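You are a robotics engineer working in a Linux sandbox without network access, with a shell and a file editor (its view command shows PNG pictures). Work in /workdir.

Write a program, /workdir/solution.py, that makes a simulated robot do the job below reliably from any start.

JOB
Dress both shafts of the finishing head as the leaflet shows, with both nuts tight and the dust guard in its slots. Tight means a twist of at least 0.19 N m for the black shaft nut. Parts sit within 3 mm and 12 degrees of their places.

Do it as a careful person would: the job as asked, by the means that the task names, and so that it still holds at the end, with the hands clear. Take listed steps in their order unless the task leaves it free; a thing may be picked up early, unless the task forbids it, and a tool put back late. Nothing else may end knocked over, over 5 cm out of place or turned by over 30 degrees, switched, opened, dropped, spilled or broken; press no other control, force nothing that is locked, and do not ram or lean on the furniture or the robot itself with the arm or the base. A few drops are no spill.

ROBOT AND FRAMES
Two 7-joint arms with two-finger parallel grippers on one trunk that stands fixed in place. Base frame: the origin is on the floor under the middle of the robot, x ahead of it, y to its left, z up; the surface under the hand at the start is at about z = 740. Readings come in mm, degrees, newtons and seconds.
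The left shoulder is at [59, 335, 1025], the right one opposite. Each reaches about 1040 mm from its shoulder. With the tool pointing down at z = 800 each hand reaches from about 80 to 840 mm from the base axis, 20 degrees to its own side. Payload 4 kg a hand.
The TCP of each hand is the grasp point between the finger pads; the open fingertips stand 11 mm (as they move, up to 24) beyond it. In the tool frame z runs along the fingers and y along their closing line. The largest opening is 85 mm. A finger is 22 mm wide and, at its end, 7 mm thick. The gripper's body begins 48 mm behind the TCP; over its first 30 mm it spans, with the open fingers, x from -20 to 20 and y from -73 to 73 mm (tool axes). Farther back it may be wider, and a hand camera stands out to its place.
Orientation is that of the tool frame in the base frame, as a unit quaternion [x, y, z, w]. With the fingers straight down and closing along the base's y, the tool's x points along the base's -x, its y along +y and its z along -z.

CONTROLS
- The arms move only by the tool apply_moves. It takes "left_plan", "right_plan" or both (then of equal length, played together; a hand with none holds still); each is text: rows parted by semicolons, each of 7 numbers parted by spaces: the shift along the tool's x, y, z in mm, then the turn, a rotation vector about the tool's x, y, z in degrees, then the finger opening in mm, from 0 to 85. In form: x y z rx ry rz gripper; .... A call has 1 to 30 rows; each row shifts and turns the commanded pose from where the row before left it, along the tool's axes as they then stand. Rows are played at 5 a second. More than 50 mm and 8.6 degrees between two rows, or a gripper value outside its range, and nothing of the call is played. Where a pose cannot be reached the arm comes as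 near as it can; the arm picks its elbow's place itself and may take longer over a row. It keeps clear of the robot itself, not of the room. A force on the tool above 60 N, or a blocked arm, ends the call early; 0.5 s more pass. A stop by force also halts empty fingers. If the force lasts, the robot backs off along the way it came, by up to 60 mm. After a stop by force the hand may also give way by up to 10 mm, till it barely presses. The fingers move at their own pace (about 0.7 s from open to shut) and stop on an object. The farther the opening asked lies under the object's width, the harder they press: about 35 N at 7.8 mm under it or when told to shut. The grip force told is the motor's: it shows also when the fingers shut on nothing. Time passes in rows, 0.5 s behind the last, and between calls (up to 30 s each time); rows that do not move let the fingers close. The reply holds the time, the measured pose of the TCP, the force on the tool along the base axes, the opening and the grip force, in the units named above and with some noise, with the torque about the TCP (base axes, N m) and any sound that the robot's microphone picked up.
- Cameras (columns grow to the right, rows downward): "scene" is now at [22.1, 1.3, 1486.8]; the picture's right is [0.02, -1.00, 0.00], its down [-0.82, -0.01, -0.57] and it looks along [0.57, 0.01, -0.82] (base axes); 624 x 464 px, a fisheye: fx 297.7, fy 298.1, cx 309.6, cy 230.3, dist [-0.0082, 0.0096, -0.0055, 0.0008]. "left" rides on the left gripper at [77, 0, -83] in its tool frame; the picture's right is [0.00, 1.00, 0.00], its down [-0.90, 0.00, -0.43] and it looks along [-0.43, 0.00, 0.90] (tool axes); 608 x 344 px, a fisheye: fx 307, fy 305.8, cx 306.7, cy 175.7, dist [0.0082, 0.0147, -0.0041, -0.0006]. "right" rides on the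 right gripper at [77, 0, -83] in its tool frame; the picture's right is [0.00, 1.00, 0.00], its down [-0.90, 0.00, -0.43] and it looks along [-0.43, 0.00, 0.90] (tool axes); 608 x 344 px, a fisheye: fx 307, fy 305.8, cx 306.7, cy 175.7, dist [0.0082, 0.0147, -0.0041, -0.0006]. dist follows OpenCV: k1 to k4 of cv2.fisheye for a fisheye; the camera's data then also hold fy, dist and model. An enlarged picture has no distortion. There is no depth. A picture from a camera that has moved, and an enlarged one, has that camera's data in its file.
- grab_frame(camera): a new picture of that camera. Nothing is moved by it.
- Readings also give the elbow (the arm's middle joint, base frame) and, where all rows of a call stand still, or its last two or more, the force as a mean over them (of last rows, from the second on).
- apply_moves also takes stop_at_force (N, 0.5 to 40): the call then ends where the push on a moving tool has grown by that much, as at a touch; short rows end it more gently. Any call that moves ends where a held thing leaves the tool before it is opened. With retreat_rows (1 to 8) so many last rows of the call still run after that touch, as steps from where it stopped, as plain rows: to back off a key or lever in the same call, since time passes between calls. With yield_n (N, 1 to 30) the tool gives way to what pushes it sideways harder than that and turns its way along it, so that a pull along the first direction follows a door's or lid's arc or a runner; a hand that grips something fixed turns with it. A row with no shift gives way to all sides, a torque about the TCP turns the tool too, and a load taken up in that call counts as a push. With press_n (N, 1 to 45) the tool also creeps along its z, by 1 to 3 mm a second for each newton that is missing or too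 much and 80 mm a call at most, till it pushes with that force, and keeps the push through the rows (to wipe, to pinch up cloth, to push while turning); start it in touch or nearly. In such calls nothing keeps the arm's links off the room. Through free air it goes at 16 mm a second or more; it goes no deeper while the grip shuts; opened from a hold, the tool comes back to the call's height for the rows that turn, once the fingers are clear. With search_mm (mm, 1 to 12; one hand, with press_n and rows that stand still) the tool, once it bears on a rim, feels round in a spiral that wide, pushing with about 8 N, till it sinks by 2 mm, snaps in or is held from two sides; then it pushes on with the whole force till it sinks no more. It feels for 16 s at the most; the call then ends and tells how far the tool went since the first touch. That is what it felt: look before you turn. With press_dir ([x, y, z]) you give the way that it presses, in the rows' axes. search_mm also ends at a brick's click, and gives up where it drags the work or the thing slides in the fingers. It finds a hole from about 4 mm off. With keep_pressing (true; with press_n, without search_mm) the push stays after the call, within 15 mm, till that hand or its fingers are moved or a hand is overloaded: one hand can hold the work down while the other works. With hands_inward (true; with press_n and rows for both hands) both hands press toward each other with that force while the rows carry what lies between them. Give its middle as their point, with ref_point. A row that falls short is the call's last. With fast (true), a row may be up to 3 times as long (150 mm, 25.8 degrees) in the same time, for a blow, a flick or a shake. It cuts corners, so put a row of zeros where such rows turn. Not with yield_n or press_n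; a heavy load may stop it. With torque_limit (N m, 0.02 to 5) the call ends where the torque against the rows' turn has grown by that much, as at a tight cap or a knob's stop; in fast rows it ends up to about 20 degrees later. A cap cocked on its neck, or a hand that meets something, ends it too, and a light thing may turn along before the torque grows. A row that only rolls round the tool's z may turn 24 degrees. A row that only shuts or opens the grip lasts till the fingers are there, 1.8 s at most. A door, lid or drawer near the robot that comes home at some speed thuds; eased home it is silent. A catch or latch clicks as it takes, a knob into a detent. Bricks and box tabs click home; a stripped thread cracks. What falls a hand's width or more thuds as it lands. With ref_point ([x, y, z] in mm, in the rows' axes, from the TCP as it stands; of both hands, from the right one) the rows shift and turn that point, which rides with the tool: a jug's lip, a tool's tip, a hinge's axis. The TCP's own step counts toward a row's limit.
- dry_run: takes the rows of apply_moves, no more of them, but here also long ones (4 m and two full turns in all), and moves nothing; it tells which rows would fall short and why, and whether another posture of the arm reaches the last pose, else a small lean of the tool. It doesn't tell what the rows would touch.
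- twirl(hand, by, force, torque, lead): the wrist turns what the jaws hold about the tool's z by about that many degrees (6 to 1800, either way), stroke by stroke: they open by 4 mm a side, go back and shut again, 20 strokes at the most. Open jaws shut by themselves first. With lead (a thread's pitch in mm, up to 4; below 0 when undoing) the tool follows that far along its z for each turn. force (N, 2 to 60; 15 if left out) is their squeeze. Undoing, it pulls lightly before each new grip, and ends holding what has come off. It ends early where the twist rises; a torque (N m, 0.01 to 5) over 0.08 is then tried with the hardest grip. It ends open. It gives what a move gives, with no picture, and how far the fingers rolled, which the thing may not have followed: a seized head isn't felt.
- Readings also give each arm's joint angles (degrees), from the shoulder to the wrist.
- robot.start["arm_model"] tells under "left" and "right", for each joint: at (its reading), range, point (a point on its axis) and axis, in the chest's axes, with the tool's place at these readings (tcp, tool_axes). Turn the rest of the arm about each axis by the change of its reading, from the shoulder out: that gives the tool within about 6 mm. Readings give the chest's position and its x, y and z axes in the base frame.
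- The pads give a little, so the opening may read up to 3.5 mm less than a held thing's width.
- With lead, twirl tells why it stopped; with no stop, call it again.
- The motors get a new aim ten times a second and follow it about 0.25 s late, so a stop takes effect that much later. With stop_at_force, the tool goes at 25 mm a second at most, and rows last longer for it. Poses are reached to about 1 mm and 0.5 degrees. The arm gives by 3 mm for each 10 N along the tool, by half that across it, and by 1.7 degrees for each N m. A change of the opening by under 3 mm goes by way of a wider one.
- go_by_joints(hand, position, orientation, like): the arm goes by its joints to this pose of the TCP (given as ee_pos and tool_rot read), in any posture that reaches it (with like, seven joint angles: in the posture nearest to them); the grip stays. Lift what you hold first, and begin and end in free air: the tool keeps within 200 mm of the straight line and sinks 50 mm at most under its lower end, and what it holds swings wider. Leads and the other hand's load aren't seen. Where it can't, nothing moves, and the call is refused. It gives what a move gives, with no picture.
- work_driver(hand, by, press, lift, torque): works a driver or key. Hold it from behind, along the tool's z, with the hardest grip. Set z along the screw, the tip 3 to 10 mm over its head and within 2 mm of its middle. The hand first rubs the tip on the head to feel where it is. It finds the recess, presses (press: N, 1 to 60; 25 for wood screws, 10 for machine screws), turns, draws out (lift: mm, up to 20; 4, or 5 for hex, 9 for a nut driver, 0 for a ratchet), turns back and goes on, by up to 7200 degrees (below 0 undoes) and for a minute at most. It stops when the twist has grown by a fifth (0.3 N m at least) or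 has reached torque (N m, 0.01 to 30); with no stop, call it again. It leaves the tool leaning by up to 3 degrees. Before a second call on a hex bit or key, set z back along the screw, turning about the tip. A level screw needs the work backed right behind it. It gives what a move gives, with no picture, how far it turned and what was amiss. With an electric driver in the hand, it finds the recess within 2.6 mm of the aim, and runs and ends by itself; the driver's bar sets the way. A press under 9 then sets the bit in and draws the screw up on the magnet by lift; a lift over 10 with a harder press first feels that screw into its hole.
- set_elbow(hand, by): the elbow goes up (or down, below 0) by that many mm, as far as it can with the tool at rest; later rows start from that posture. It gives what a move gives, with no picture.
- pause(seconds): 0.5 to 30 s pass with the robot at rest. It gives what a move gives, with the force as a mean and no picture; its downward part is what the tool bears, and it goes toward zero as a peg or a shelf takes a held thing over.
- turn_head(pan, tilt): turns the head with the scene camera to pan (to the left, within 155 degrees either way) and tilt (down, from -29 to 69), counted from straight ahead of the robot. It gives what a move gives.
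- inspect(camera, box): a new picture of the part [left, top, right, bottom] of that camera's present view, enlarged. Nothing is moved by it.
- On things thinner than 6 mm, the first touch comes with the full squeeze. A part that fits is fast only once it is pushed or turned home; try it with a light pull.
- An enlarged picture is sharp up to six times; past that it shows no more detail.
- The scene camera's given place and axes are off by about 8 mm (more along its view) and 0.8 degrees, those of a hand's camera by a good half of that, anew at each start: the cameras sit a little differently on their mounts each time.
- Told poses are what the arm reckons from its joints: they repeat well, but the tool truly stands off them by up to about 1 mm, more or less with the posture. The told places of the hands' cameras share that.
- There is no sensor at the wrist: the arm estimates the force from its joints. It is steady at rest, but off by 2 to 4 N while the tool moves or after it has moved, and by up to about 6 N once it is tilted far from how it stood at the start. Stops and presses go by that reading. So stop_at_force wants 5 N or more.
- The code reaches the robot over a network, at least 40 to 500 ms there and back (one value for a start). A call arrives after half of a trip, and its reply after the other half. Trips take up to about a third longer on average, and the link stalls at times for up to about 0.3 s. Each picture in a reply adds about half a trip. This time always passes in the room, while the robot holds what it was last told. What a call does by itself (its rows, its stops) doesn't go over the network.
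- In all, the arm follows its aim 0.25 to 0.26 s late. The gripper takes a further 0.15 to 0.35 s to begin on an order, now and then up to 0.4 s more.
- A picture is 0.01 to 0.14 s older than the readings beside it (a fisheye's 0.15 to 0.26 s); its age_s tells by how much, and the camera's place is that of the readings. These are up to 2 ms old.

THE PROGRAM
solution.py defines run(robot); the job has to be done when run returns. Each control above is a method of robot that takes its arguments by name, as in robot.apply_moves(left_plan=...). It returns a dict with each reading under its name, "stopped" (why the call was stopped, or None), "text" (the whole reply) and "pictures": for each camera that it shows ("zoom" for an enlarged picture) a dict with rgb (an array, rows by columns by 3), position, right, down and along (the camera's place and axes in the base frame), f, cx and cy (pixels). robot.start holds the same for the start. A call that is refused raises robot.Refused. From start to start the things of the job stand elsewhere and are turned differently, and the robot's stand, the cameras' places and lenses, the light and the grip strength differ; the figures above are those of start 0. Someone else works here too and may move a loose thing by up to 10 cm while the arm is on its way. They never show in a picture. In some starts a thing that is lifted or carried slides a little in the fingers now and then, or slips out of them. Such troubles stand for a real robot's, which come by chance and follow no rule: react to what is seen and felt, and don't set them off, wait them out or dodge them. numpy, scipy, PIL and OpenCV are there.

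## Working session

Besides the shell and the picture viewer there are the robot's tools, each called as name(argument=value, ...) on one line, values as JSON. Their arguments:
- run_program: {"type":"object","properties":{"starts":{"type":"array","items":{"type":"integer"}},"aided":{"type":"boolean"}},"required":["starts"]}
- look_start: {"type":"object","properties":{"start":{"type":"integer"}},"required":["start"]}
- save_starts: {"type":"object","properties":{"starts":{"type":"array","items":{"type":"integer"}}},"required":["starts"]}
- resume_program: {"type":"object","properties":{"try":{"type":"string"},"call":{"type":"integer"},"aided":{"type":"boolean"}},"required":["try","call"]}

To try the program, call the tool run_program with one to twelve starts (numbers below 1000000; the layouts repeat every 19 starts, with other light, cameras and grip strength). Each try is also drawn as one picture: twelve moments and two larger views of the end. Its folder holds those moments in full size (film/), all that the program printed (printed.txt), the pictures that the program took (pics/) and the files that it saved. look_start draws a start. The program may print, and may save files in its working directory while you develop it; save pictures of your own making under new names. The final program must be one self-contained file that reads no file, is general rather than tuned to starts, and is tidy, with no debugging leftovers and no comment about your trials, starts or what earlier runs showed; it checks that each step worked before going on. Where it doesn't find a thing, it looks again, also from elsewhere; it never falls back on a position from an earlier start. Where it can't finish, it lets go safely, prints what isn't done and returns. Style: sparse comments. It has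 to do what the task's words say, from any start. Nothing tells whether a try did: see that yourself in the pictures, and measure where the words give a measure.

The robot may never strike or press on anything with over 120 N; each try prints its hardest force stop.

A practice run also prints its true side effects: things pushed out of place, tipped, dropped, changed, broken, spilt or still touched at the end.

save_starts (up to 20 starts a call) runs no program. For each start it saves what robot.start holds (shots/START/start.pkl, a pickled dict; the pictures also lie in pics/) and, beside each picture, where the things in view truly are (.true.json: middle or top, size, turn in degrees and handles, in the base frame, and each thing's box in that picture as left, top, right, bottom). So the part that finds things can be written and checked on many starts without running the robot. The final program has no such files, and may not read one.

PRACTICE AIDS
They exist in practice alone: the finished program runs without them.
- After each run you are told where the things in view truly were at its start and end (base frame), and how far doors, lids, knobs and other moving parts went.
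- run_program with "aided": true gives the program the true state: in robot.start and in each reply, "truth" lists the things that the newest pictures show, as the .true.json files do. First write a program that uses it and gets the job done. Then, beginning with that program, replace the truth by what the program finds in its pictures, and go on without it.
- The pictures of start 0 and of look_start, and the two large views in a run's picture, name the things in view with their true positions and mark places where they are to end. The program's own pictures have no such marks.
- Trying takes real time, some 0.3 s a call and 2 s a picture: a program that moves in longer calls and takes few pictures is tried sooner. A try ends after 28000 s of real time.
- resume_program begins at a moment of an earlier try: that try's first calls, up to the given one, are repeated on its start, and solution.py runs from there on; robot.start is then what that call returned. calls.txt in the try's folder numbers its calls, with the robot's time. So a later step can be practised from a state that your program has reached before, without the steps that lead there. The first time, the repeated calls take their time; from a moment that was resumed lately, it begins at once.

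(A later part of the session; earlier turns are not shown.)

```bash
cd /workdir; cat src/d_arm.py; cat src/b_models.py
```

```text
# ---------------------------------------------------------------- the robot

WRIST = np.array([0, 0, -310])
TRAVEL_Z, HOP_Z = 260, 320


class Trouble(Exception):
    """A step did not work out."""


class Link:
    """The robot and its newest readings."""

    def __init__(self, robot):
        self.robot, self.readings = robot, dict(robot.start)

    def __call__(self, control, **arguments):
        try:
            reply = getattr(self.robot, control)(**arguments)
        except self.robot.Refused as refusal:
            raise Trouble(f'{control} was refused: {refusal}') from refusal
        if 'left_ee_pos' in reply:
            self.readings = reply
        return reply


class Chain:
    """An arm's kinematics in the base frame; it takes the least joint motion, as the robot does."""

    def __init__(self, start, side):
        model = start['arm_model'][side]
        chest = Pose(start['chest position'], np.array(start['chest axes']).T)
        self.zero, self.limits = np.array(model['at']), np.array(model['range'])
        self.points, self.axes = chest.out(model['point']), unit(np.array(model['axis']) @ chest.axes.T)
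        self.tool = chest @ Pose(model['tcp'], Rotation.from_matrix(np.array(model['tool_axes']).T).as_matrix())
        self.shoulder = self.points[1]

    def forward(self, joints):
        """The tool's pose and the Jacobian (m and radians)."""
        turn, shift, points, axes = np.eye(3), np.zeros(3), [], []
        for point, axis, angle in zip(self.points, self.axes, joints - self.zero):
            points.append(turn @ point + shift), axes.append(turn @ axis)
            turn = turn @ rot(axis * angle)
            shift = points[-1] - turn @ point
        tool = Pose(shift, turn) @ self.tool
        return tool, np.c_[np.cross(axes, tool.p - points) / 1000, axes].T

    def step(self, joints, target, freedom=1.0):
        for _ in range(8):
            tool, jacobian = self.forward(joints)
            error = np.r_[(target.p - tool.p) / 1000, cv2.Rodrigues(target.axes @ tool.axes.T)[0][:, 0]]
            if abs(error).max() < 1e-3:
                return joints
            jacobian = freedom * jacobian
            change = jacobian.T @ np.linalg.solve(jacobian @ jacobian.T + 1e-5 * np.eye(6), error)
            change = np.degrees(freedom * change)
            joints = joints + change * min(1, 15 / abs(change).max())
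        return None

    def slack(self, joints):
        """Degrees left to the nearest joint end, to a straight elbow or to an elbow swung far aside."""
        ends = np.minimum(joints - self.limits[:, 0], self.limits[:, 1] - joints).min()
        return min(ends, joints[3] - 10, 65 - abs(joints[2]))

    def follow(self, joints, poses):
        """The joints after passing through poses, or None where the arm cannot."""
        floor = min(4, self.slack(joints) - 1)
        for pose in poses:
            joints = self.step(joints, pose)
            if joints is None or self.slack(joints) < floor:
                return None
        return joints

    def lead(self, joints, posture, floor):
        """Tool poses above floor that bring the arm near a posture."""
        poses = []
        while joints is not None and len(poses) < 80:
            jacobian = self.forward(joints)[1]
            change = np.linalg.pinv(jacobian, 1e-3) @ jacobian @ (posture - joints)
            poses.append(lifted(self.forward(joints + change * 4 / max(4, *abs(change)))[0], floor))
            before, joints = joints, self.step(joints, poses[-1])
            if joints is not None and abs(joints - before).max() < 1.5:
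                break
        return poses

    def postures(self, target, like):
        """Joints for a pose with the elbow up and the wrist bent either way; the least twisted and nearest first."""
        swing, found = self.axes[0, 2] * bearing(target.out(WRIST) - self.shoulder), []
        for bend in (50, -35):
            joints = np.array([swing, 25, 0, 100, 0, bend, 0])
            for pose in between(self.forward(joints)[0], [target], 60, 12):
                if joints is not None:
                    joints = self.step(joints, pose, np.array([1, 1, 0.3, 1, 1, 1, 1]))
            if joints is not None and self.slack(wrap(joints)) > 4:
                found.append(wrap(joints))
        return sorted(found, key=lambda joints: np.linalg.norm(joints[2::2]) + np.linalg.norm(joints - like) / 3)


def between(start, waypoints, shift, turn):
    """Poses along straight legs, at most shift mm and turn degrees apart."""
    poses = []
    for end in waypoints:
        far, wide = start.gap(end)
        count = int(np.ceil(max(far / shift, wide / turn, 1e-6)))
        poses += [start.toward(end, (k + 1) / count) for k in range(count)]
        start = end
    return poses


def plan_text(start, poses, opening):
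    rows = []
    for pose in poses:
        step = start.inv() @ pose
        rows.append(' '.join(f'{value:.3f}' for value in (*step.p, *rotvec(step.axes), opening)))
        start = pose
    return ';'.join(rows)


class Eye:
    """A camera; frame is where it finds the finishing head in the base frame."""

    def __init__(self, link, name):
        self.link, self.name = link, name
        self.frame, self.mount = Pose(), Pose()
        self.wide = link.robot.start['pictures'][name]

    def view(self, picture):
        return View(picture, self.frame.inv() @ told_pose(picture), self.mount)

    def camera(self):
        return self.frame.inv() @ told_pose(self.wide) @ self.mount

    def glance(self):
        self.wide = self.link('grab_frame', camera=self.name)['pictures'][self.name]
        return self.view(self.wide)

    def look(self, points):
        """An enlarged picture that holds these points."""
        pixels = project(self.wide, self.camera().into(points))
        size = np.array(self.wide['rgb'].shape[1::-1])
        low = np.clip(pixels.min(0), 0, size - 40)
        high = np.clip(pixels.max(0), low + 40, size)
        reply = self.link('inspect', camera=self.name, box=[int(v) for v in (*low, *high)])
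        return self.view(reply['pictures']['zoom'])

    def look_at(self, point, radius):
        return self.look(point + radius * np.vstack([self.camera().axes.T[:2], -self.camera().axes.T[:2]]))


READING_NOISE = np.diag([0.4, 0.4, 0.4, 0.15, 0.15, 0.15]) ** 2


class Arm(Eye):
    """An arm with its hand camera. Its poses are in the finishing head's frame."""

    def __init__(self, link, side):
        super().__init__(link, side)
        self.sign, self.chain = SIDES[side], Chain(link.robot.start, side)
        self.lens = self.measured.inv() @ told_pose(self.wide)
        self.opening, self.parked = 85.0, False
        self.load = None
        self.setbacks = 0           # how often it found no way in the present step
        self.anchor()

    def reading(self, name):
        return self.link.readings[f'{self.name}_{name}']

    @property
    def measured(self):
        return Pose(self.reading('ee_pos'), Rotation.from_quat(self.reading('tool_rot')).as_matrix())

    @property
    def pose(self):
        return self.frame.inv() @ self.measured

    @property
    def aim(self):
        return self.frame.inv() @ self.commanded

    @property
    def level(self):
        """The height of the load's underside."""
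        return (self.pose @ self.load.held).p[2]

    @property
    def joints(self):
        return np.array(self.reading('joint angles'))

    @property
    def shoulder(self):
        return self.frame.into(self.chain.shoulder)

    def view(self, picture):
        tool = self.frame.inv() @ Pose(self.measured.p, told_pose(picture).axes @ self.lens.axes.T)
        fingers = [tool.out(finger_corners(self.reading('width'), sign)) for sign in (1, -1)]
        return View(picture, tool @ self.lens, self.mount, fingers)

    def camera(self):
        return self.pose @ self.lens @ self.mount

    def strain(self, pose):
        """How awkward a tool pose is for this arm; infinite where it is out of reach."""
        wrist = pose.out(WRIST) - self.shoulder
        span, out = np.linalg.norm(wrist), np.hypot(*wrist[:2])
        if not 275 < span < 729 or out < 150 or pose.z[2] > 0.05:
            return np.inf
        twist = wrap(bearing(pose.axes[:, 1]) + 90 - bearing(wrist))
        across = max(0, -self.sign * bearing(wrist) - 35)
        return max(0, span - 660) / 40 + max(0, 340 - out) / 70 + (twist / 100) ** 2 + across / 25 + self.setbacks

    def shape(self):
        """The hand and its load as rows of point and radius."""
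        return np.vstack([hand_points(self.opening), *([self.load.points()] if self.load else [])])

    def follow(self, joints, start, waypoints):
        return self.chain.follow(joints, [self.frame @ pose for pose in between(start, waypoints, 60, 12)])

    def anchor(self):
        self.commanded, self.doubt = self.measured, READING_NOISE

    def rest(self):
        """Let the arm settle in free air and weigh its reading against the reckoned command."""
        self.link('pause', seconds=0.5)
        old, seen = self.commanded, self.measured
        far, wide = old.gap(seen)
        if far > 4 or wide > 1.5:
            return self.anchor()
        gain = self.doubt @ np.linalg.inv(self.doubt + READING_NOISE)
        step = gain @ np.r_[seen.p - old.p, rotvec(seen.axes @ old.axes.T)]
        self.commanded = Pose(old.p + step[:3], rot(step[3:]) @ old.axes)
        self.doubt = self.doubt - gain @ self.doubt + 0.1 * READING_NOISE

    def advance(self, commanded):
        lever = np.eye(6)
        lever[:3, 3:] = np.radians(np.cross(np.eye(3), commanded.p - self.commanded.p)).T
        self.commanded, self.doubt = commanded, lever @ self.doubt @ lever.T

    def play(self, poses, **options):
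        """Play rows through these poses; the reply of the last call."""
        poses, self.parked = [self.frame @ pose for pose in poses], False
        for rows in (poses[k:k + 30] for k in range(0, len(poses), 30)):
            plan = plan_text(self.commanded, rows, self.opening)
            reply = self.link('apply_moves', **{f'{self.name}_plan': plan}, **options)
            if "on the row's line" in (reply['stopped'] or ''):
                line = between(self.commanded, rows, 0.3, 1)
                self.advance(min(line, key=lambda pose: np.linalg.norm(pose.p - self.measured.p)))
            elif reply['stopped'] or 'out of reach' in reply['text'] or {'press_n', 'yield_n'} & set(options):
                self.anchor()
            else:
                self.advance(rows[-1])
            if reply['stopped']:
                break
        return reply

    def glide(self, *waypoints, speed=1.0):
        """Move along straight legs, easing in and out of each."""
        start, poses = self.aim, []
        for end in waypoints:
            far, wide = start.gap(end)
            length = max(far / 48, wide / 8.3) / speed
            count = int(np.ceil(length)) + (2 if length > 1 else 1 if length > 0.1 else 0) or 1
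            pace = np.minimum(np.minimum(np.arange(count) + 0.5, count - np.arange(count) - 0.5) / 2, 1)
            poses += [start.toward(end, share) for share in np.cumsum(pace) / pace.sum()]
            start = end
        return self.play(poses)

    def feel(self, target, force):
        """Go slowly to target; whether something stopped the hand on the way."""
        return bool(self.play(between(self.aim, [target], 5, 3), stop_at_force=force)['stopped'])

    def wiggle(self, force, width):
        """Press down and feel round for the way in."""
        down = (-UP @ self.aim.axes).round(4).tolist()
        return self.play([self.aim] * 2, press_n=force, press_dir=down, search_mm=width)

    def twirl(self, by, torque):
        """Turn what is between the fingers along its thread, with the wrist wound back first; why it stopped."""
        roll = self.chain.forward(self.joints)[1][3:, 6]
        wound = self.joints[6] * np.sign(roll @ self.measured.z) + np.sign(by) * 90
        self.glide(*[self.aim @ spin(-share * wound) for share in (0.5, 1)])
        reply = self.link('twirl', hand=self.name, by=by, torque=torque, lead=np.sign(by) * PITCH)
        self.anchor()
        return reply['stopped'] or ''

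    def reaches(self, waypoints):
        """Whether the robot itself says that it gets along these legs."""
        plan = plan_text(self.commanded, [self.frame @ pose for pose in waypoints], self.opening)
        return 'every row is in reach' in self.link('dry_run', **{f'{self.name}_plan': plan})['text']

    def grip(self, opening):
        self.opening = float(np.clip(opening, 0, 85))
        return self.play([self.aim])

    def holds(self, width):
        return abs(self.reading('width') + 1 - width) < 5 and self.reading('grip_force') > 5

    def hop(self, pose, posture):
        """Go by the joints to a pose high in free air; whether the robot found a way."""
        target = self.frame @ pose
        try:
            reply = self.link('go_by_joints', hand=self.name, position=target.p.tolist(), like=posture.tolist(),
                              orientation=Rotation.from_matrix(target.axes).as_quat().tolist())
        except Trouble:
            return False
        self.parked = False
        self.anchor()
        if reply['stopped']:
            raise Trouble(f'the {self.name} arm was stopped: {reply["stopped"]}')
        return True

    def unwind(self, posture):
        """Lead the arm by rows toward a posture, high in free air."""
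        poses = self.chain.lead(self.joints, posture, BENCH_Z + HOP_Z + 20)
        self.play(between(self.aim, [self.frame.inv() @ pose for pose in poses], 45, 8.3))


# ---------------------------------------------------------------- shapes of the kit

RAY_STEPS = np.array([0.7, 1.5, 3, 5, 8, 12, 17, 23, 30, 40])


@dataclass(eq=False)
class Kind:
    """A part turned about its z axis; its origin is the middle of its underside."""
    name: str
    colour: str
    profile: list                   # (radius, z) up the outside
    bore: float = 0                 # radius of a round hole; 0 for the square one
    marks: list = field(default_factory=list)
    rough: float = 0                # unevenness of the rim
    hub: bool = False               # gripped by a raised hub
    reversible: bool = True

    def __post_init__(self):
        self.radii, self.levels = np.array(self.profile, float).T
        self.radius, self.height = self.radii.max(), self.levels[-1]
        self.grip_radius = self.radii[-1] if self.hub else self.radius
        self.grip_floor = self.levels[-2] if self.hub else 0.0
        self.middle = np.array([0, 0, self.height / 2])
        rings = [(r, z, self.rough if r > self.radius - 4 else 0) for r, z in self.profile]
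        rings += [(r, z, 0) for r, z in self.marks]
        if self.bore:
            rings += [(self.bore + 0.7, z, 0) for z in (0, self.height)]
            rings += [(self.bore, z, 0) for z in (0.8, self.height - 0.8)]
        edges = [(circle(r, z, 24 if r < 12 else 40), rough) for r, z, rough in rings]
        self.edges = np.vstack([np.c_[e, np.full(len(e), rough)] for e, rough in edges])
        square = np.vstack([rectangle(0, 0, z, 6.7, 6.7, 10) for z in (0, self.height)])
        self.square = np.c_[square, np.zeros(len(square))]
        shell = self.profile + [(share * self.radii[0], 0) for share in (0.5, 0.75)]
        self.hull = np.vstack([circle(r, z, 20)[:, :3] for r, z in shell])

    def solid(self, points):
        r, z = np.hypot(points[..., 0], points[..., 1]), points[..., 2]
        if self.bore:
            wall = r > self.bore + 0.9 * (abs(z - self.height / 2) > self.height / 2 - 0.8) + 0.1
        else:
            wall = abs(points[..., :2]).max(-1) > 6.8
        outer = np.interp(z, self.levels + 1e-3 * np.arange(len(self.levels)), self.radii)
        return wall & (r < outer - 0.1) & (z > 0.1) & (z < self.height - 0.1)

    def outline(self, eye, square=True):
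        """Edge samples seen from eye: point, tangent, unevenness."""
        edges = [self.edges]
        if square and not self.bore:
            edges.append(self.square)
        reach = np.hypot(*eye[:2])
        if reach > 2 * self.radius:
            low, high = self.levels[self.radii == self.radius][[0, -1]]
            for sign in (1, -1):
                turn = rot([0, 0, bearing(eye) + sign * np.degrees(np.arccos(self.radius / reach))])
                side = segment(turn @ [self.radius, 0, low], turn @ [self.radius, 0, high], 5)
                edges.append(np.c_[side, np.full(5, self.rough)])
        edges = np.vstack(edges)
        rays = edges[:, None, :3] + RAY_STEPS[:, None] * unit(eye - edges[:, :3])[:, None]
        return edges[~self.solid(rays).any(1)]

    def round_outline(self, eye):
        return self.outline(eye, square=False)

    def distance(self, points):
        if not self.hub:
            return cylinder_distance(points, self.radius, 0, self.height)
        return np.minimum(cylinder_distance(points, self.radius, 0, self.grip_floor),
                          cylinder_distance(points, self.grip_radius, 0, self.height))


def puck(radius, height, chamfer):
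    return [(radius - chamfer, 0), (radius, chamfer), (radius, height - chamfer), (radius - chamfer, height)]


def wheel(name, colour, radius, thickness, marks=(), rough=0.0):
    profile = puck(radius, thickness, 3) + [(16, thickness), (16, thickness + 12)]
    return Kind(name, colour, profile, marks=[(16, 0), *marks], rough=rough, hub=True, reversible=False)


FLANGE = Kind('steel flange', 'steel', puck(24, 9, 0.9), bore=9.1)
SPACER = Kind('orange spacer', 'orange', puck(16, 12, 0.8), bore=9)
RED = Kind('red scouring drum', 'red', puck(29, 32, 1), marks=[(16, 0), (16, 32)])
BLUE = Kind('blue scouring drum', 'blue', puck(29, 32, 1), marks=[(16, 0), (16, 32)])
BRASS = Kind('brass edge burnisher', 'brass', puck(27, 18, 1), marks=[(16, 0), (16, 18)])
BRISTLE = wheel('black bristle wheel', 'dark', 51, 20, [(30, 0), (30, 20.8)], 1.0)
MOP = wheel('white cloth mop', 'cream', 47, 18, [(r, z) for r in (24, 32, 40) for z in (0, 18)], 1.0)
FELT = wheel('green felt wheel', 'green', 40, 16)
NUT = Kind('black shaft nut', 'dark', [(10, 0), (10, 5), (17.6, 5), (17.6, 15.2), (17, 16)], bore=5.2,
           rough=0.4, reversible=False)

# The leaflet's steps 2 to 9: what goes on the left (scour) and the right (polish) shaft.
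STEPS = [(FLANGE, FLANGE), (RED, BRISTLE), (SPACER, SPACER), (BLUE, MOP),
         (SPACER, SPACER), (BRASS, FELT), (FLANGE, FLANGE), (NUT, NUT)]
KIT = [kind for step in STEPS for kind in step]

# The head's frame: on the board midway between the shafts, x toward the guard.
BENCH_Z = 754
SHAFT_Y, COLLAR_Z = 68, 40
SQUARE_TOP = {'left': 160, 'right': 168}
STUD = 21.3
THREAD, PITCH = 10.3, 1.5           # a nut meets the thread this far over its stack
SLOT_X, SLOT_Y, SLOT_Z = 59, 50, 28
BOARD = ((-160, -360, -14), (140, 360, 0))
PLATE = ((-51, -125, 0), (67, 125, 8))
HOUSING = ((-33, -105, 0), (33, 105, 34))
TABLE = ((-220, -1200, -54), (600, 400, -14))
TRAY = ((50, -640, -14), (420, -390, 12))
TABLE_Z = BOARD[0][2]
CLIPS, SLOTS = Pose([107, 0, 0]), Pose([SLOT_X, 0, 9])      # the guard in its rack, and where it belongs
LEAFLET_STAND = ((0, -211, 0), (200, 211, 301))       # along the leaning sheet, with its back leg
LEAFLET_LEAN = 30.5


def head_outline(eye):
    edges, blockers = [], []
    for side, sign in SIDES.items():
        y, top = sign * SHAFT_Y, SQUARE_TOP[side]
        edges += [circle(20, COLLAR_Z, 40, y=y), circle(4, top + STUD, 20, y=y),
                  rectangle(0, y, top, 6, 6, 4),
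                  rectangle(SLOT_X, sign * SLOT_Y, SLOT_Z, 6.6, 12.1, 5),
                  rectangle(SLOT_X, sign * SLOT_Y, SLOT_Z, 2.4, 8.2, 5)]
        edges += [segment((i, y + j, COLLAR_Z), (i, y + j, top), 10) for i in (-6, 6) for j in (-6, 6)]
        blockers += [((-5.8, y - 5.8, 0), (5.8, y + 5.8, top - 0.1)),
                     ((-4.5, y - 4.5, 0), (4.5, y + 4.5, top + STUD - 1))]
    edges = np.vstack(edges)
    rays = edges[:, None, :3] + np.arange(2, 170, 4)[:, None] * unit(eye - edges[:, :3])[:, None]
    hidden = np.any([(box_distance(rays, *box) < 0).any(1) for box in blockers], axis=0)
    return np.c_[edges, np.zeros(len(edges))][~hidden]


class Guard:
    """The dust guard, standing on its two tabs across x."""
    name, height, grip_radius = 'dust guard', 104.5, 2.2
    box = (-2.5, -100, 0), (2.5, 100, height)
    hull, middle = corners(box), np.mean(box, 0)

    def distance(self, points):
        return box_distance(points, *self.box)

    def outline(self, eye):
        near = 2.5 * np.sign(eye[0])
        edges = [segment((x, -92, self.height), (x, 92, self.height), 30) for x in (-2.5, 2.5)]
        edges += [segment((near, a, 19), (near, b, 19), 8) for a, b in ((-92, -60), (-40, 40), (60, 92))]
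        for sign in (1, -1):
            faces = (near, -near) if sign * eye[1] > 100 else (near,)
            edges += [segment((x, sign * 100, 27), (x, sign * 100, 96), 20) for x in faces]
            corner = circle(8, 0, 24)[:6]
            edges += [np.c_[np.full(6, x), sign * (92 + corner[:, 0]), self.height - 8 + corner[:, 1],
                            np.zeros(6), sign * corner[:, 3], corner[:, 4]] for x in faces]
            edges += [segment((near, sign * y, 3), (near, sign * y, 18), 4) for y in (42, 58)]
        edges = np.vstack(edges)
        return np.c_[edges, np.full(len(edges), 0.2)]


GUARD = Guard()


def leaflet_outline(eye):
    ends = [(0, y, z) for y, z in ((-211, 0), (211, 0), (211, 301), (-211, 301))]
    return np.c_[np.vstack([segment(ends[k - 1], ends[k], 40) for k in range(4)]), np.ones(160)]


def station_outline(eye):
    tops = [rectangle(*np.mean(box, 0)[:2], box[1][2], *np.ptp(box, axis=0)[:2] / 2, count)
            for box, count in ((BOARD, 40), (PLATE, 12))]
    edges = np.vstack(tops)
    return np.vstack([np.c_[edges, np.full(len(edges), 0.5)], head_outline(eye)])


# ---------------------------------------------------------------- shape of the hand

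PAD_HALF = 11


def finger_tip(opening):
    """How far the fingertips stand beyond the TCP."""
    return np.sqrt(57.5 ** 2 - (opening / 2 - 5.5) ** 2) - 33


def finger_corners(opening, sign):
    tip = finger_tip(opening)
    pad = grid([-12, 12], sign * (opening / 2 + np.array([-0.5, 8])), [tip + 1, tip - 38])
    link = grid([-14, 14], sign * (opening / 2 + np.array([0, 30])), [tip - 38, tip - 50])
    return np.vstack([pad, link])


def box_points(xs, ys, zs, spacing):
    """Rows of point and radius over the faces of a box."""
    points = grid(*[np.linspace(a, b, 2 + int(abs(b - a) / spacing - 1e-6)) for a, b in (xs, ys, zs)])
    faces = ((points == points.min(0)) | (points == points.max(0))).any(1)
    return np.c_[points[faces], np.zeros(faces.sum())]


def finger_points(opening):
    tip, y = finger_tip(opening), opening / 2
    one = np.vstack([box_points((-PAD_HALF, PAD_HALF), (y, y + 7.5), (tip - 7, tip), 7.5),
                     box_points((-PAD_HALF, PAD_HALF), (y, y + 13), (tip - 38, tip - 8), 10)])
    return np.vstack([one, one * [1, -1, 1, 1]])


def body_points(opening):
    tip, y = finger_tip(opening), opening / 2
    knuckles = np.array([(0, y + 14, tip - 48, 16), (0, y / 2 + 37, -52, 15), (0, y / 2 + 20, -50, 20),
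                         (0, y / 4 + 48, -76, 15)])
    palm = box_points((-20, 20), (-36, 36), (-100, -49), 11)
    camera = box_points((-12, 12), (-12, 12), (-12, 12), 9)
    camera[:, :3] = Pose([82, 0, -94], rot([0, -25, 0])).out(camera[:, :3])
    rest = [(0, 0, -z, 40) for z in range(130, 250, 28)] + [(0, 0, -270, 50), (0, 0, -310, 55)]
    rest += [(36 * np.cos(a), 36 * np.sin(a), -103, 3) for a in np.arange(14) * np.pi / 7]
    rest += [(-40, 0, -94, 19), (-40, 0, -108, 19), (45, 0, -116, 7), (58, 0, -109, 7)]
    rest += [(56, side, -148, 19) for side in (-30, 0, 30)]
    return np.vstack([knuckles, knuckles * [1, -1, 1, 1], palm, camera, rest])


def hand_points(opening):
    """The hand as rows of point and radius, with a margin round its body."""
    return np.vstack([finger_points(opening), body_points(opening) + [0, 0, 0, 4]])
```

```bash
cd /workdir; cat src/c_fit.py; grep -n "def find_guard" -A22 src/e_bench.py; grep -n "def guard_plans" -A25 src/f_plan.py; cat dev/xd.py; cat dev/lg.sh
```

```text
# ---------------------------------------------------------------- fitting shapes to pictures

FLAT_SLACK = (4, 4, 0.3, 0.1, 0.1, 20)


def told_pose(picture):
    axes = np.column_stack([picture['right'], picture['down'], picture['along']])
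    return Pose(picture['position'], Rotation.from_matrix(axes).as_matrix())


class View:
    """A picture with its camera's told pose and that pose's error, mount; hidden lists what is in the way."""

    def __init__(self, picture, told, mount, hidden=()):
        self.picture, self.rgb, self.f = picture, picture['rgb'], picture['f']
        self.told, self.mount = told, mount
        self.tone = cv2.GaussianBlur(np.log(self.rgb.astype(np.float32) + 30), (0, 0), 0.9)
        self.open = np.zeros(self.rgb.shape[:2], np.uint8)
        self.open[3:-3, 3:-3] = 1
        self.maps = {}
        for points in hidden:
            self.paint(self.open, points)

    def paint(self, mask, points):
        """Clear the hull of these points in a mask."""
        pixels = np.clip(self.project(points), -9000, 9000)
        cv2.fillConvexPoly(mask, cv2.convexHull(np.round(pixels).astype(np.int32)), 0)

    @property
    def camera(self):
        return self.told @ self.mount

    def project(self, points):
        return project(self.picture, self.camera.into(points))

    def shows(self, pixels):
        at = np.clip(np.round(pixels).astype(int), 0, np.array(self.open.shape[::-1]) - 1)
        return self.open[at[..., 1], at[..., 0]] > 0

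    def scale(self, point):
        return self.f / self.camera.into(point)[2]

    def sample(self, image, pixels):
        at = pixels.astype(np.float32)
        return cv2.remap(image, at[..., 0], at[..., 1], cv2.INTER_LINEAR, borderMode=cv2.BORDER_REPLICATE)

    def trace(self, outline, pose):
        """The samples of an outline that are in sight: points, pixels, normals, unevenness."""
        edges = outline(pose.into(self.camera.p))
        points = pose.out(edges[:, :3])
        pixels = self.project(points)
        along = unit(self.project(points + 0.01 * edges[:, 3:6] @ pose.axes.T) - pixels)
        keep = self.shows(pixels)
        return points[keep], pixels[keep], np.c_[along[:, 1], -along[:, 0]][keep], edges[keep, 6]

    def nearest_edges(self, pixels, normals, spread):
        """Offset along each normal to the likeliest edge, and that edge's strength (0 to 1)."""
        steps = np.arange(-np.ceil(2 * spread.max()) - 2, np.ceil(2 * spread.max()) + 2.1, 0.5)
        line = pixels[:, None] + steps[None, :, None] * normals[:, None]
        aside = 1.5 * normals[:, None, ::-1] * [1, -1]
        tone = sum(self.sample(self.tone, line + k * aside) for k in (-1, 0, 1)) / 3
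        slope = np.linalg.norm(tone[:, 2:] - tone[:, :-2], axis=2)
        before, here, after = slope[:, :-2], slope[:, 1:-1], slope[:, 2:]
        strength = np.where((here > before) & (here >= after), here ** 2 / (here ** 2 + 0.05 ** 2), 0)
        steps = steps[2:-2]
        best = np.arange(len(pixels)), (strength * np.exp(-0.5 * (steps / spread[:, None]) ** 2)).argmax(1)
        bend = np.minimum(before[best] - 2 * here[best] + after[best], -1e-9)
        return steps[best[1]] + np.clip(0.25 * (before[best] - after[best]) / bend, -0.5, 0.5), strength[best]

    def responses(self, shrink):
        """Edge strength across eight directions in a shrunken picture."""
        if shrink in self.maps:
            return self.maps[shrink]
        small = cv2.resize(self.tone, None, fx=shrink, fy=shrink, interpolation=cv2.INTER_AREA)
        small = cv2.GaussianBlur(small, (0, 0), 0.6)
        gx, gy = cv2.Sobel(small, -1, 1, 0) / 8, cv2.Sobel(small, -1, 0, 1) / 8
        slopes = [np.linalg.norm(gx * np.cos(a) + gy * np.sin(a), axis=2) for a in np.arange(8) * np.pi / 8]
        maps = [np.maximum(slopes[k] - 1.3 * slopes[k - 4], 0) for k in range(8)]
        self.maps[shrink] = [cv2.GaussianBlur(m / (m + 0.05), (0, 0), 0.8).astype(np.float32) for m in maps]
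        return self.maps[shrink]


def project(picture, local):
    x, y, z = np.moveaxis(local, -1, 0)
    if 'dist' not in picture:
        gain = 1 / np.maximum(z, 1e-3)
    else:
        r = np.maximum(np.hypot(x, y), 1e-9)
        t = np.arctan2(r, z)
        gain = t * np.polyval([*picture['dist'][::-1], 1], t * t) / r
    return np.stack([picture['cx'] + picture['f'] * x * gain,
                     picture['cy'] + picture.get('fy', picture['f']) * y * gain], -1)


def match(view, outline, poses, radius, density):
    """Slide each pose's outline up to radius mm across the picture; the best fit first."""
    shrink = 1 / max(1, round(2 * view.scale(poses[0].p) / density) / 2)
    reach = int(radius * view.scale(poses[0].p) * shrink) + 1
    maps = [np.pad(m, reach) for m in view.responses(shrink)]
    found = []
    for pose in poses:
        points, pixels, normals, _ = view.trace(outline, pose)
        if len(pixels) < 20:
            continue
        bins = np.round(np.arctan2(normals[:, 1], normals[:, 0]) * 8 / np.pi).astype(int) % 8
        total = np.zeros((2 * reach + 1,) * 2, np.float32)
        for (u, v), k in zip(np.round((pixels + 0.5) * shrink - 0.5).astype(int), bins):
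            patch = maps[k][v:v + 2 * reach + 1, u:u + 2 * reach + 1]
            if patch.shape == total.shape:
                total += patch
        v, u = np.unravel_index(total.argmax(), total.shape)
        middle, camera = points.mean(0), view.camera
        ray = middle - camera.p + camera.axes[:, :2] @ [u - reach, v - reach] / shrink / view.scale(middle)
        moved = camera.p + ray * (middle[2] - camera.p[2]) / ray[2] - middle
        found.append((total[v, u] / len(pixels), pose.shifted(moved)))
    return [pose for _, pose in sorted(found, key=lambda item: -item[0])]


def refine(views, outline, pose, spreads, slack=(5, 5, 5, 20, 20, 20), mount_slack=None):
    """Pull a pose (and the camera's mount) onto the pictures' edges, searching spreads mm far.

    slack is how far the pose may stray, in mm and degrees along the base axes."""
    size = 6 if mount_slack is None else 12
    prior = 1 / np.r_[slack, () if mount_slack is None else mount_slack] ** 2
    moved = np.zeros(size)
    for spread in spreads:
        rows, offsets, widths, strengths = [], [], [], []
        for view in views:
            points, pixels, normals, rough = view.trace(outline, pose)
            if len(points) == 0:
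                continue
            camera = view.camera
            local, scale = camera.into(points), view.scale(points.mean(0))
            width = np.maximum(np.hypot(spread, rough) * scale, 1.0)
            offset, strength = view.nearest_edges(pixels, normals, width)
            pull = np.c_[normals, -(normals * local[:, :2]).sum(1) / local[:, 2]] * view.f / local[:, 2:]
            world = pull @ camera.axes.T
            rows.append(np.c_[world, np.radians(np.cross(points - pose.p, world)),
                              -pull, -np.radians(np.cross(local, pull))][:, :size])
            offsets.append(offset), widths.append(width), strengths.append(strength)
        if not rows:
            break
        rows, offsets, widths, strengths = map(np.concatenate, (rows, offsets, widths, strengths))
        step = np.zeros(size)
        for _ in range(4):
            miss = (offsets - rows @ step) / widths
            weight = strengths / widths ** 2 / (1 + 2 * miss ** 2) ** 2
            step = np.linalg.solve((rows.T * weight) @ rows + np.diag(prior),
                                   (rows.T * weight) @ offsets - prior * moved)
        moved += step
        pose = Pose(pose.p + step[:3], rot(step[3:6]) @ pose.axes)
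        if mount_slack is not None:
            mount = views[0].mount @ Pose(step[6:9], rot(step[9:]))
            for view in views:
                view.mount = mount
    return pose


def support(view, outline, pose, spread=0.25):
    """The share of an outline that the picture bears out."""
    points, pixels, normals, rough = view.trace(outline, pose)
    if len(points) < 20:
        return 0.0
    width = np.maximum(np.hypot(spread, rough) * view.scale(points.mean(0)), 1.0)
    offset, strength = view.nearest_edges(pixels, normals, width)
    return float(np.mean(strength * np.exp(-0.5 * (offset / width) ** 2)))


def converge(first, last, count):
    return np.geomspace(first, last, count)


def settle(views, kind, pose, slack=(5, 5, 5, 20, 20, 20), square=True):
    """Refine a part's pose, with the turn of its square hole if asked; returns (support, pose)."""
    pose = refine(views, kind.round_outline, pose, converge(1.5, 0.4, 6), slack)
    outline = kind.outline if square else kind.round_outline
    if square and not kind.bore:
        face = kind.square[40:] if pose.into(views[-1].camera.p)[2] > 0 else kind.square[:40]
        turns = [pose @ Pose(axes=rot([0, 0, a])) for a in range(-45, 45, 2)]
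        pose = max(turns, key=lambda turned: support(views[-1], lambda eye: face, turned, 0.35))
    pose = refine(views, outline, pose, converge(0.5, 0.25, 4), slack)
    return np.mean([support(view, outline, pose) for view in views]), pose


def cone(tilts):
    """Directions at these angles from the vertical, about 15 degrees apart."""
    return [rot([0, 0, a]) @ rot([0, tilt, 0]) @ UP for tilt in tilts
            for a in np.linspace(0, 360, max(1, round(22 * np.sin(np.radians(tilt)))), endpoint=False)]


def floor_height(points):
    """The height of what lies under these points, leaving its very edge aside."""
    height = np.full(points.shape[:-1], float(TABLE_Z))
    for low, high in (BOARD, PLATE, HOUSING):
        height[(abs(points - np.add(low, high) / 2) < np.subtract(high, low) / 2 - 3)[..., :2].all(-1)] = high[2]
    return height


def lay(view, kind, pose):
    """Move a part along its line of sight till it rests on the bench."""
    ray = pose.out(kind.middle) - view.camera.p
    shifts = (np.arange(70, TABLE_Z, -1.0) - pose.out(kind.middle)[2])[:, None] * ray / ray[2]
    points = pose.out(kind.hull) + shifts[:, None]
    return pose.shifted(shifts[((points[..., 2] - floor_height(points)).min(1) < 0.5).argmax()])


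def triangulate(views, kind, pose):
    """Move a part along the last view's line of sight to where the first view shows it."""
    other = match(views[0], kind.round_outline, [pose], 8, 1.5)
    if not other:
        return pose
    near, far = views[-1].camera.p, views[0].camera.p
    rays = np.c_[pose.out(kind.middle) - near, far - other[0].out(kind.middle)]
    return pose.shifted((np.linalg.lstsq(rays, far - near, rcond=None)[0][0] - 1) * rays[:, 0])


def locate(views, kind, middle, radius, axes):
    """Find a part within radius of middle, its axis near one of axes; returns (support, pose)."""
    guesses = [Pose(middle, tipping(axis)) @ Pose(-kind.middle) for axis in axes]
    guesses = [lay(views[-1], kind, guess) for guess in guesses]
    poses = [lay(views[-1], kind, pose) for pose in match(views[-1], kind.round_outline, guesses, radius, 1.2)[:5]]
    if len(views) > 1 and len(axes) > 1:
        poses += [triangulate(views, kind, pose) for pose in poses[:3]]
    slack = (4, 4, 3, 20, 20, 20) if len(axes) > 1 else FLAT_SLACK
    fits = [settle(views, kind, pose, slack, square=False) for pose in poses]
    fit, pose = max(fits, key=lambda fit: fit[0], default=(0.0, None))
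    return fit, lay(views[0], kind, pose) if pose and len(views) == 1 else pose
249:def find_guard(view, guess, slack):
250-    """The guard's pose near a guess, or None; slack is as for refine."""
251-    guesses = [guess.shifted([0, y, z]) @ Pose(axes=rot([turn, 0, 0])) for y, z, turn in
252-               grid([0, -5, 5], [0, -5, 5, 10], [0, -3, 3]) if abs(z) <= slack[2] and abs(turn) <= slack[3]]
253-    poses = [refine([view], GUARD.outline, pose, converge(3, 0.3, 10), slack) for pose in guesses]
254-    best = max(poses, key=lambda pose: support(view, GUARD.outline, pose) - pose.gap(guess)[0] / 100)
255-    return best if support(view, GUARD.outline, best) > 0.45 else None
256-
257-
258-def find_held(view, kind, expected):
259-    """(support, pose) of a part in the fingers; where it is not as expected, it may have slid or turned."""
260-    guesses = match(view, kind.round_outline, [expected], 8, 2.0)
261-    slack = (4, 4, 0.05, 0.05, 0.05, 1) if kind is NUT else (4, 4, 1.5, 2, 2, 20)
262-    fit, pose = settle([view], kind, guesses[0], slack) if guesses else (0, None)
263-    if fit > 0.6:
264-        return fit, pose
265-    middle = expected @ Pose(kind.middle)
266-    guesses = [middle.shifted(-sunk * UP) @ Pose(axes=tipping(axis)) @ Pose(-kind.middle)
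267-               for axis in cone([0, 12, 24, 36]) for sunk in (0, 6)]
268-    fits = [settle([view], kind, guess) for guess in match(view, kind.round_outline, guesses, 14, 1.5)[:4]]
269-    return max([(fit + 0.08, pose), *fits], key=lambda item: item[0])
270-
271-
309:    def guard_plans(self, arms):
310-        """Grips on the guard's top edge: (cost, (arm, load, the tool's way through to the slots)), the best first."""
311-        guard, candidates = self.bench.guard, []
312-        for arm in arms:
313-            for lean, along, tilt in grid(range(-20, 71, 10), range(-85, 86, 17), [0, 3]):
314-                axes = attitude(90 * -arm.sign, lean)
315-                ends = grid([-PAD_HALF, PAD_HALF], [0], [finger_tip(0)]) @ axes.T
316-                grip = Pose([0, along, GUARD.height - 22 - ends[:, 2].min()], axes)
317-                start = Pose(guard.pose.p, rot([0, -tilt, 0]))
318-                way = [start.shifted(40 * start.z), start, start.shifted(20 * start.z), lifted(SLOTS, SLOT_Z + 10), SLOTS]
319-                way = [pose @ grip for pose in way]
320-                cost = max(map(arm.strain, way)) + abs(along) / 20 + abs(lean) / 40 + tilt / 2
321-                candidates.append((cost, (arm, Load(GUARD, grip.inv()), way)))
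322-
323-        def crowding(item):
324-            _, load, way = item
325-            poses = between(way[0], [*way[1:], way[-1].shifted(40 * UP)], 12, 9)
326-            room = self.bench.clearance(poses, hand_points(2 * GUARD.grip_radius + SPARE), guard, 8).min()
327-            body = body_points(2 * GUARD.grip_radius)
328-            room = min(room, (GUARD.distance(load.held.into(body[:, :3])) - body[:, 3]).min())
329-            return (8 - room) / 3 if room > 0.5 else np.inf
330-
331-        return cheapest_first(candidates, crowding)


# ======== development hooks
import pickle, time, os, functools, traceback
np.set_printoptions(precision=1, suppress=True, linewidth=200)
DEV = {'job': None, 'calls': 0, 'pics': 0}
_log = open('log.txt', 'w')
def log(*a, show=False):
    job = DEV['job']; t = job.link.readings.get('time_s', 0) if job else 0
    line = '[%d %.0fs cpu%.0f p%d] ' % (DEV['calls'], t, time.process_time(), DEV['pics']) + ' '.join(str(x) for x in a)
    _log.write(line + '\n'); _log.flush()
    if show: print(line)
def fmt(p):
    return 'None' if p is None else '%s tilt %.1f yaw %.0f' % (p.p, angle_between(p.z, UP), bearing(p.axes[:, 0]))
_call = Link.__call__
def _logged(self, control, **k):
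    DEV['calls'] += 1
    r = _call(self, control, **k)
    if control in ('inspect', 'grab_frame'): DEV['pics'] += 1
    extra = [l[:200] for l in r['text'].split('\n') if l.strip() and not l.startswith(('stopped', 'left_', 'right_', 'chest', 'head pan', 'time_s', 'left joints', 'right joints'))]
    if control == 'dry_run': log('    dry', r['text'][:300].replace('\n', ' | '))
    elif control not in ('inspect', 'grab_frame', 'pause', 'turn_head'):
        hand = k.get('hand') or ('left' if 'left_plan' in k else 'right'); arm = [a for a in DEV['job'].arms if a.name == hand][0]
        log('   ', control, hand[0], {a: b for a, b in k.items() if 'plan' not in a and a not in ('hand', 'position', 'orientation', 'like')} or '', arm.pose.p, 'F', np.array(arm.reading('ft_force')), 'w', arm.reading('width'), arm.reading('grip_force'), 'j', arm.joints.round().astype(int), (r['stopped'] or '')[:75], *[e for e in extra if not e.startswith('played')])
    return r
Link.__call__ = _logged
_tinit = Trouble.__init__
def _tr(self, *a):
    _tinit(self, *a)
    log('TROUBLE', a[0], show='refused' not in a[0] and 'did not arrive: dev' not in a[0])
Trouble.__init__ = _tr
def spy(owner, name, text):
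    f = getattr(owner, name) if owner else globals()[name]
    def g(*a, **k):
        r = f(*a, **k); text(r, *a, **k); return r
    setattr(owner, name, g) if owner else globals().__setitem__(name, g)
def keepview(v, name, *more):
    pickle.dump(((v.picture, v.told.p, v.told.axes, v.mount.p, v.mount.axes, v.open), [(m.p, m.axes) if isinstance(m, Pose) else m for m in more]), open('v%03d_%s.pkl' % (DEV['pics'], name), 'wb'))
spy(None, 'fit_head', lambda r, vs, seed: log('head', fmt(r[0]), r[1], seed.mount.p, [round(support(v, head_outline, r[0]), 2) for v in vs] if r[0] else ''))
spy(None, 'find_guard', lambda r, v, g, sl: (log('guard', r and r.p, r and rotvec(r.axes), 'guess', g.p, r and round(support(v, GUARD.outline, r), 2)), keepview(v, 'guard', r, g)))
spy(None, 'find_held', lambda r, v, k, e: (log('held', k.name, '%.2f' % r[0], r[1] and (r[1].p - e.p), r[1] and rotvec(r[1].axes @ e.axes.T)), keepview(v, 'held', k.name, r[1], e)))
spy(None, 'find_on_shaft', lambda r, v, k, s, t: (log('seat', k.name, '%.2f' % r[0], r[1] and (r[1].p - s.p), r[1] and angle_between(r[1].z, UP).round(1)), keepview(v, 'seat', k.name, r[1], s)))
spy(Worker, 'examine', lambda r, s, a, p: log('examined', r.kind.name, a.name, fmt(r.pose), '%.2f' % r.credit))
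spy(Worker, 'survey', lambda r, s: log('survey', *['%s%s%.2f' % (p.kind.colour, p.middle.round().astype(int), p.credit) for p in s.bench.parts]))
spy(Planner, 'plan', lambda r, s, a, p, side: log('plan', p[0].kind.name, side, r and (r.arm.name, 'relay' * r.relay, round(r.cost, 1), 'lean %.0f' % angle_between(r.load.held.z, -UP), r.part.middle, r.goal.p)))
_identify = identify
def identify(views, mask, kind, middle, radius, enough):
    r = _identify(views, mask, kind, middle, radius, enough)
    if len(views) > 1: keepview(views[0], 'ex0', kind.name, r[1], Pose(middle)); keepview(views[1], 'ex1', kind.name, r[1], Pose(middle))
    return r
def pk(p): return p and (p.p, p.axes)
def up(p): return p and Pose(*p)
KINDS = {k.name: k for k in KIT}
def save(job):
    b = job.bench; P = lambda q: (q.kind.name, pk(q.pose), q.credit)
    pickle.dump(dict(parts=[P(q) for q in b.parts], stacks={s: [P(q) for q in v] for s, v in b.stacks.items()}, guard=pk(b.guard.pose), leaflet=pk(b.leaflet), left=job.left,
                     scene=(pk(job.scene.frame), job.scene.wide), arms=[(pk(a.frame), pk(a.mount), pk(a.commanded), a.opening, a.parked) for a in job.arms], start=DEV['start'], calls=DEV['calls']), open('ck%04d.pkl' % DEV['calls'], 'wb'))
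def load(job, c):
    b = job.bench; P = lambda q: Part(KINDS[q[0]], up(q[1]), q[2])
    b.parts = [P(q) for q in c['parts']]; b.stacks = {s: [P(q) for q in v] for s, v in c['stacks'].items()}; b.guard = Part(GUARD, up(c['guard'])); b.leaflet = up(c['leaflet']); job.left = c['left']
    job.scene.frame, job.scene.wide = up(c['scene'][0]), c['scene'][1]
    for a, t in zip(job.arms, c['arms']): a.frame, a.mount, a.commanded, a.opening, a.parked = up(t[0]), up(t[1]), up(t[2]), t[3], t[4]
    DEV['calls'] = c['calls']
class Fake:
    def __init__(s, robot, start): s.r = robot; s.start = start
    def __getattr__(s, k): return getattr(s.r, k)
_persist = Job.persist
def persist(self, task, *a):
    save(self); log('=====', self.left[0])
    if DEV.get('stop') is not None and 17 - len(self.left) >= DEV['stop']: raise Trouble('dev stop')
    _persist(self, task, *a)
Job.persist = persist
_jinit = Job.__init__
def jinit(self, robot):
    if robot.start.get('time_s', 0) > 0:
        c = pickle.load(open(DEV['resume'], 'rb')); DEV['start'] = c['start']
        _jinit(self, Fake(robot, c['start'])); load(self, c); self.link.readings = robot.start if 'left_ee_pos' in robot.start else self.link.readings; DEV['job'] = self
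        self.link('pause', seconds=0.5)
        done = 17 - len(self.left)
        def work():
            for side, kind in [(s, k) for step in STEPS for s, k in zip(SIDES, step)][done:]: self.persist(self.fit, kind, side)
            self.persist(self.fit_guard)
        self.work = work
    else:
        DEV['start'] = dict(robot.start); DEV['job'] = self; _jinit(self, robot)
Job.__init__ = jinit
_run = run
def run(robot):
    try: _run(robot)
    except Exception: log(traceback.format_exc()); print('CRASH', *traceback.format_exc().split('\n')[-5:])
    log('end', show=True)

spy(Planner, 'drag', lambda r, s, a, p, side: log('dragplan', p.middle, r and (r[0].name, float(r[1]), r[2][1].z, r[2][1].axes[:, 1], r[2][3].p - r[2][1].p), show=True))
#!/bin/bash
# lg.sh run from to : log lines between two call numbers
awk -v a=$2 -v b=$3 '{n=substr($1,2)+0} n>=a && n<=b && !/dry every/' /workdir/runs/$1/log.txt | sed -E 's/ cpu[0-9]+//; s/apply_moves/mv/; s/ +/ /g; s/\[ /[/g' | cut -c1-${4:-200}
```

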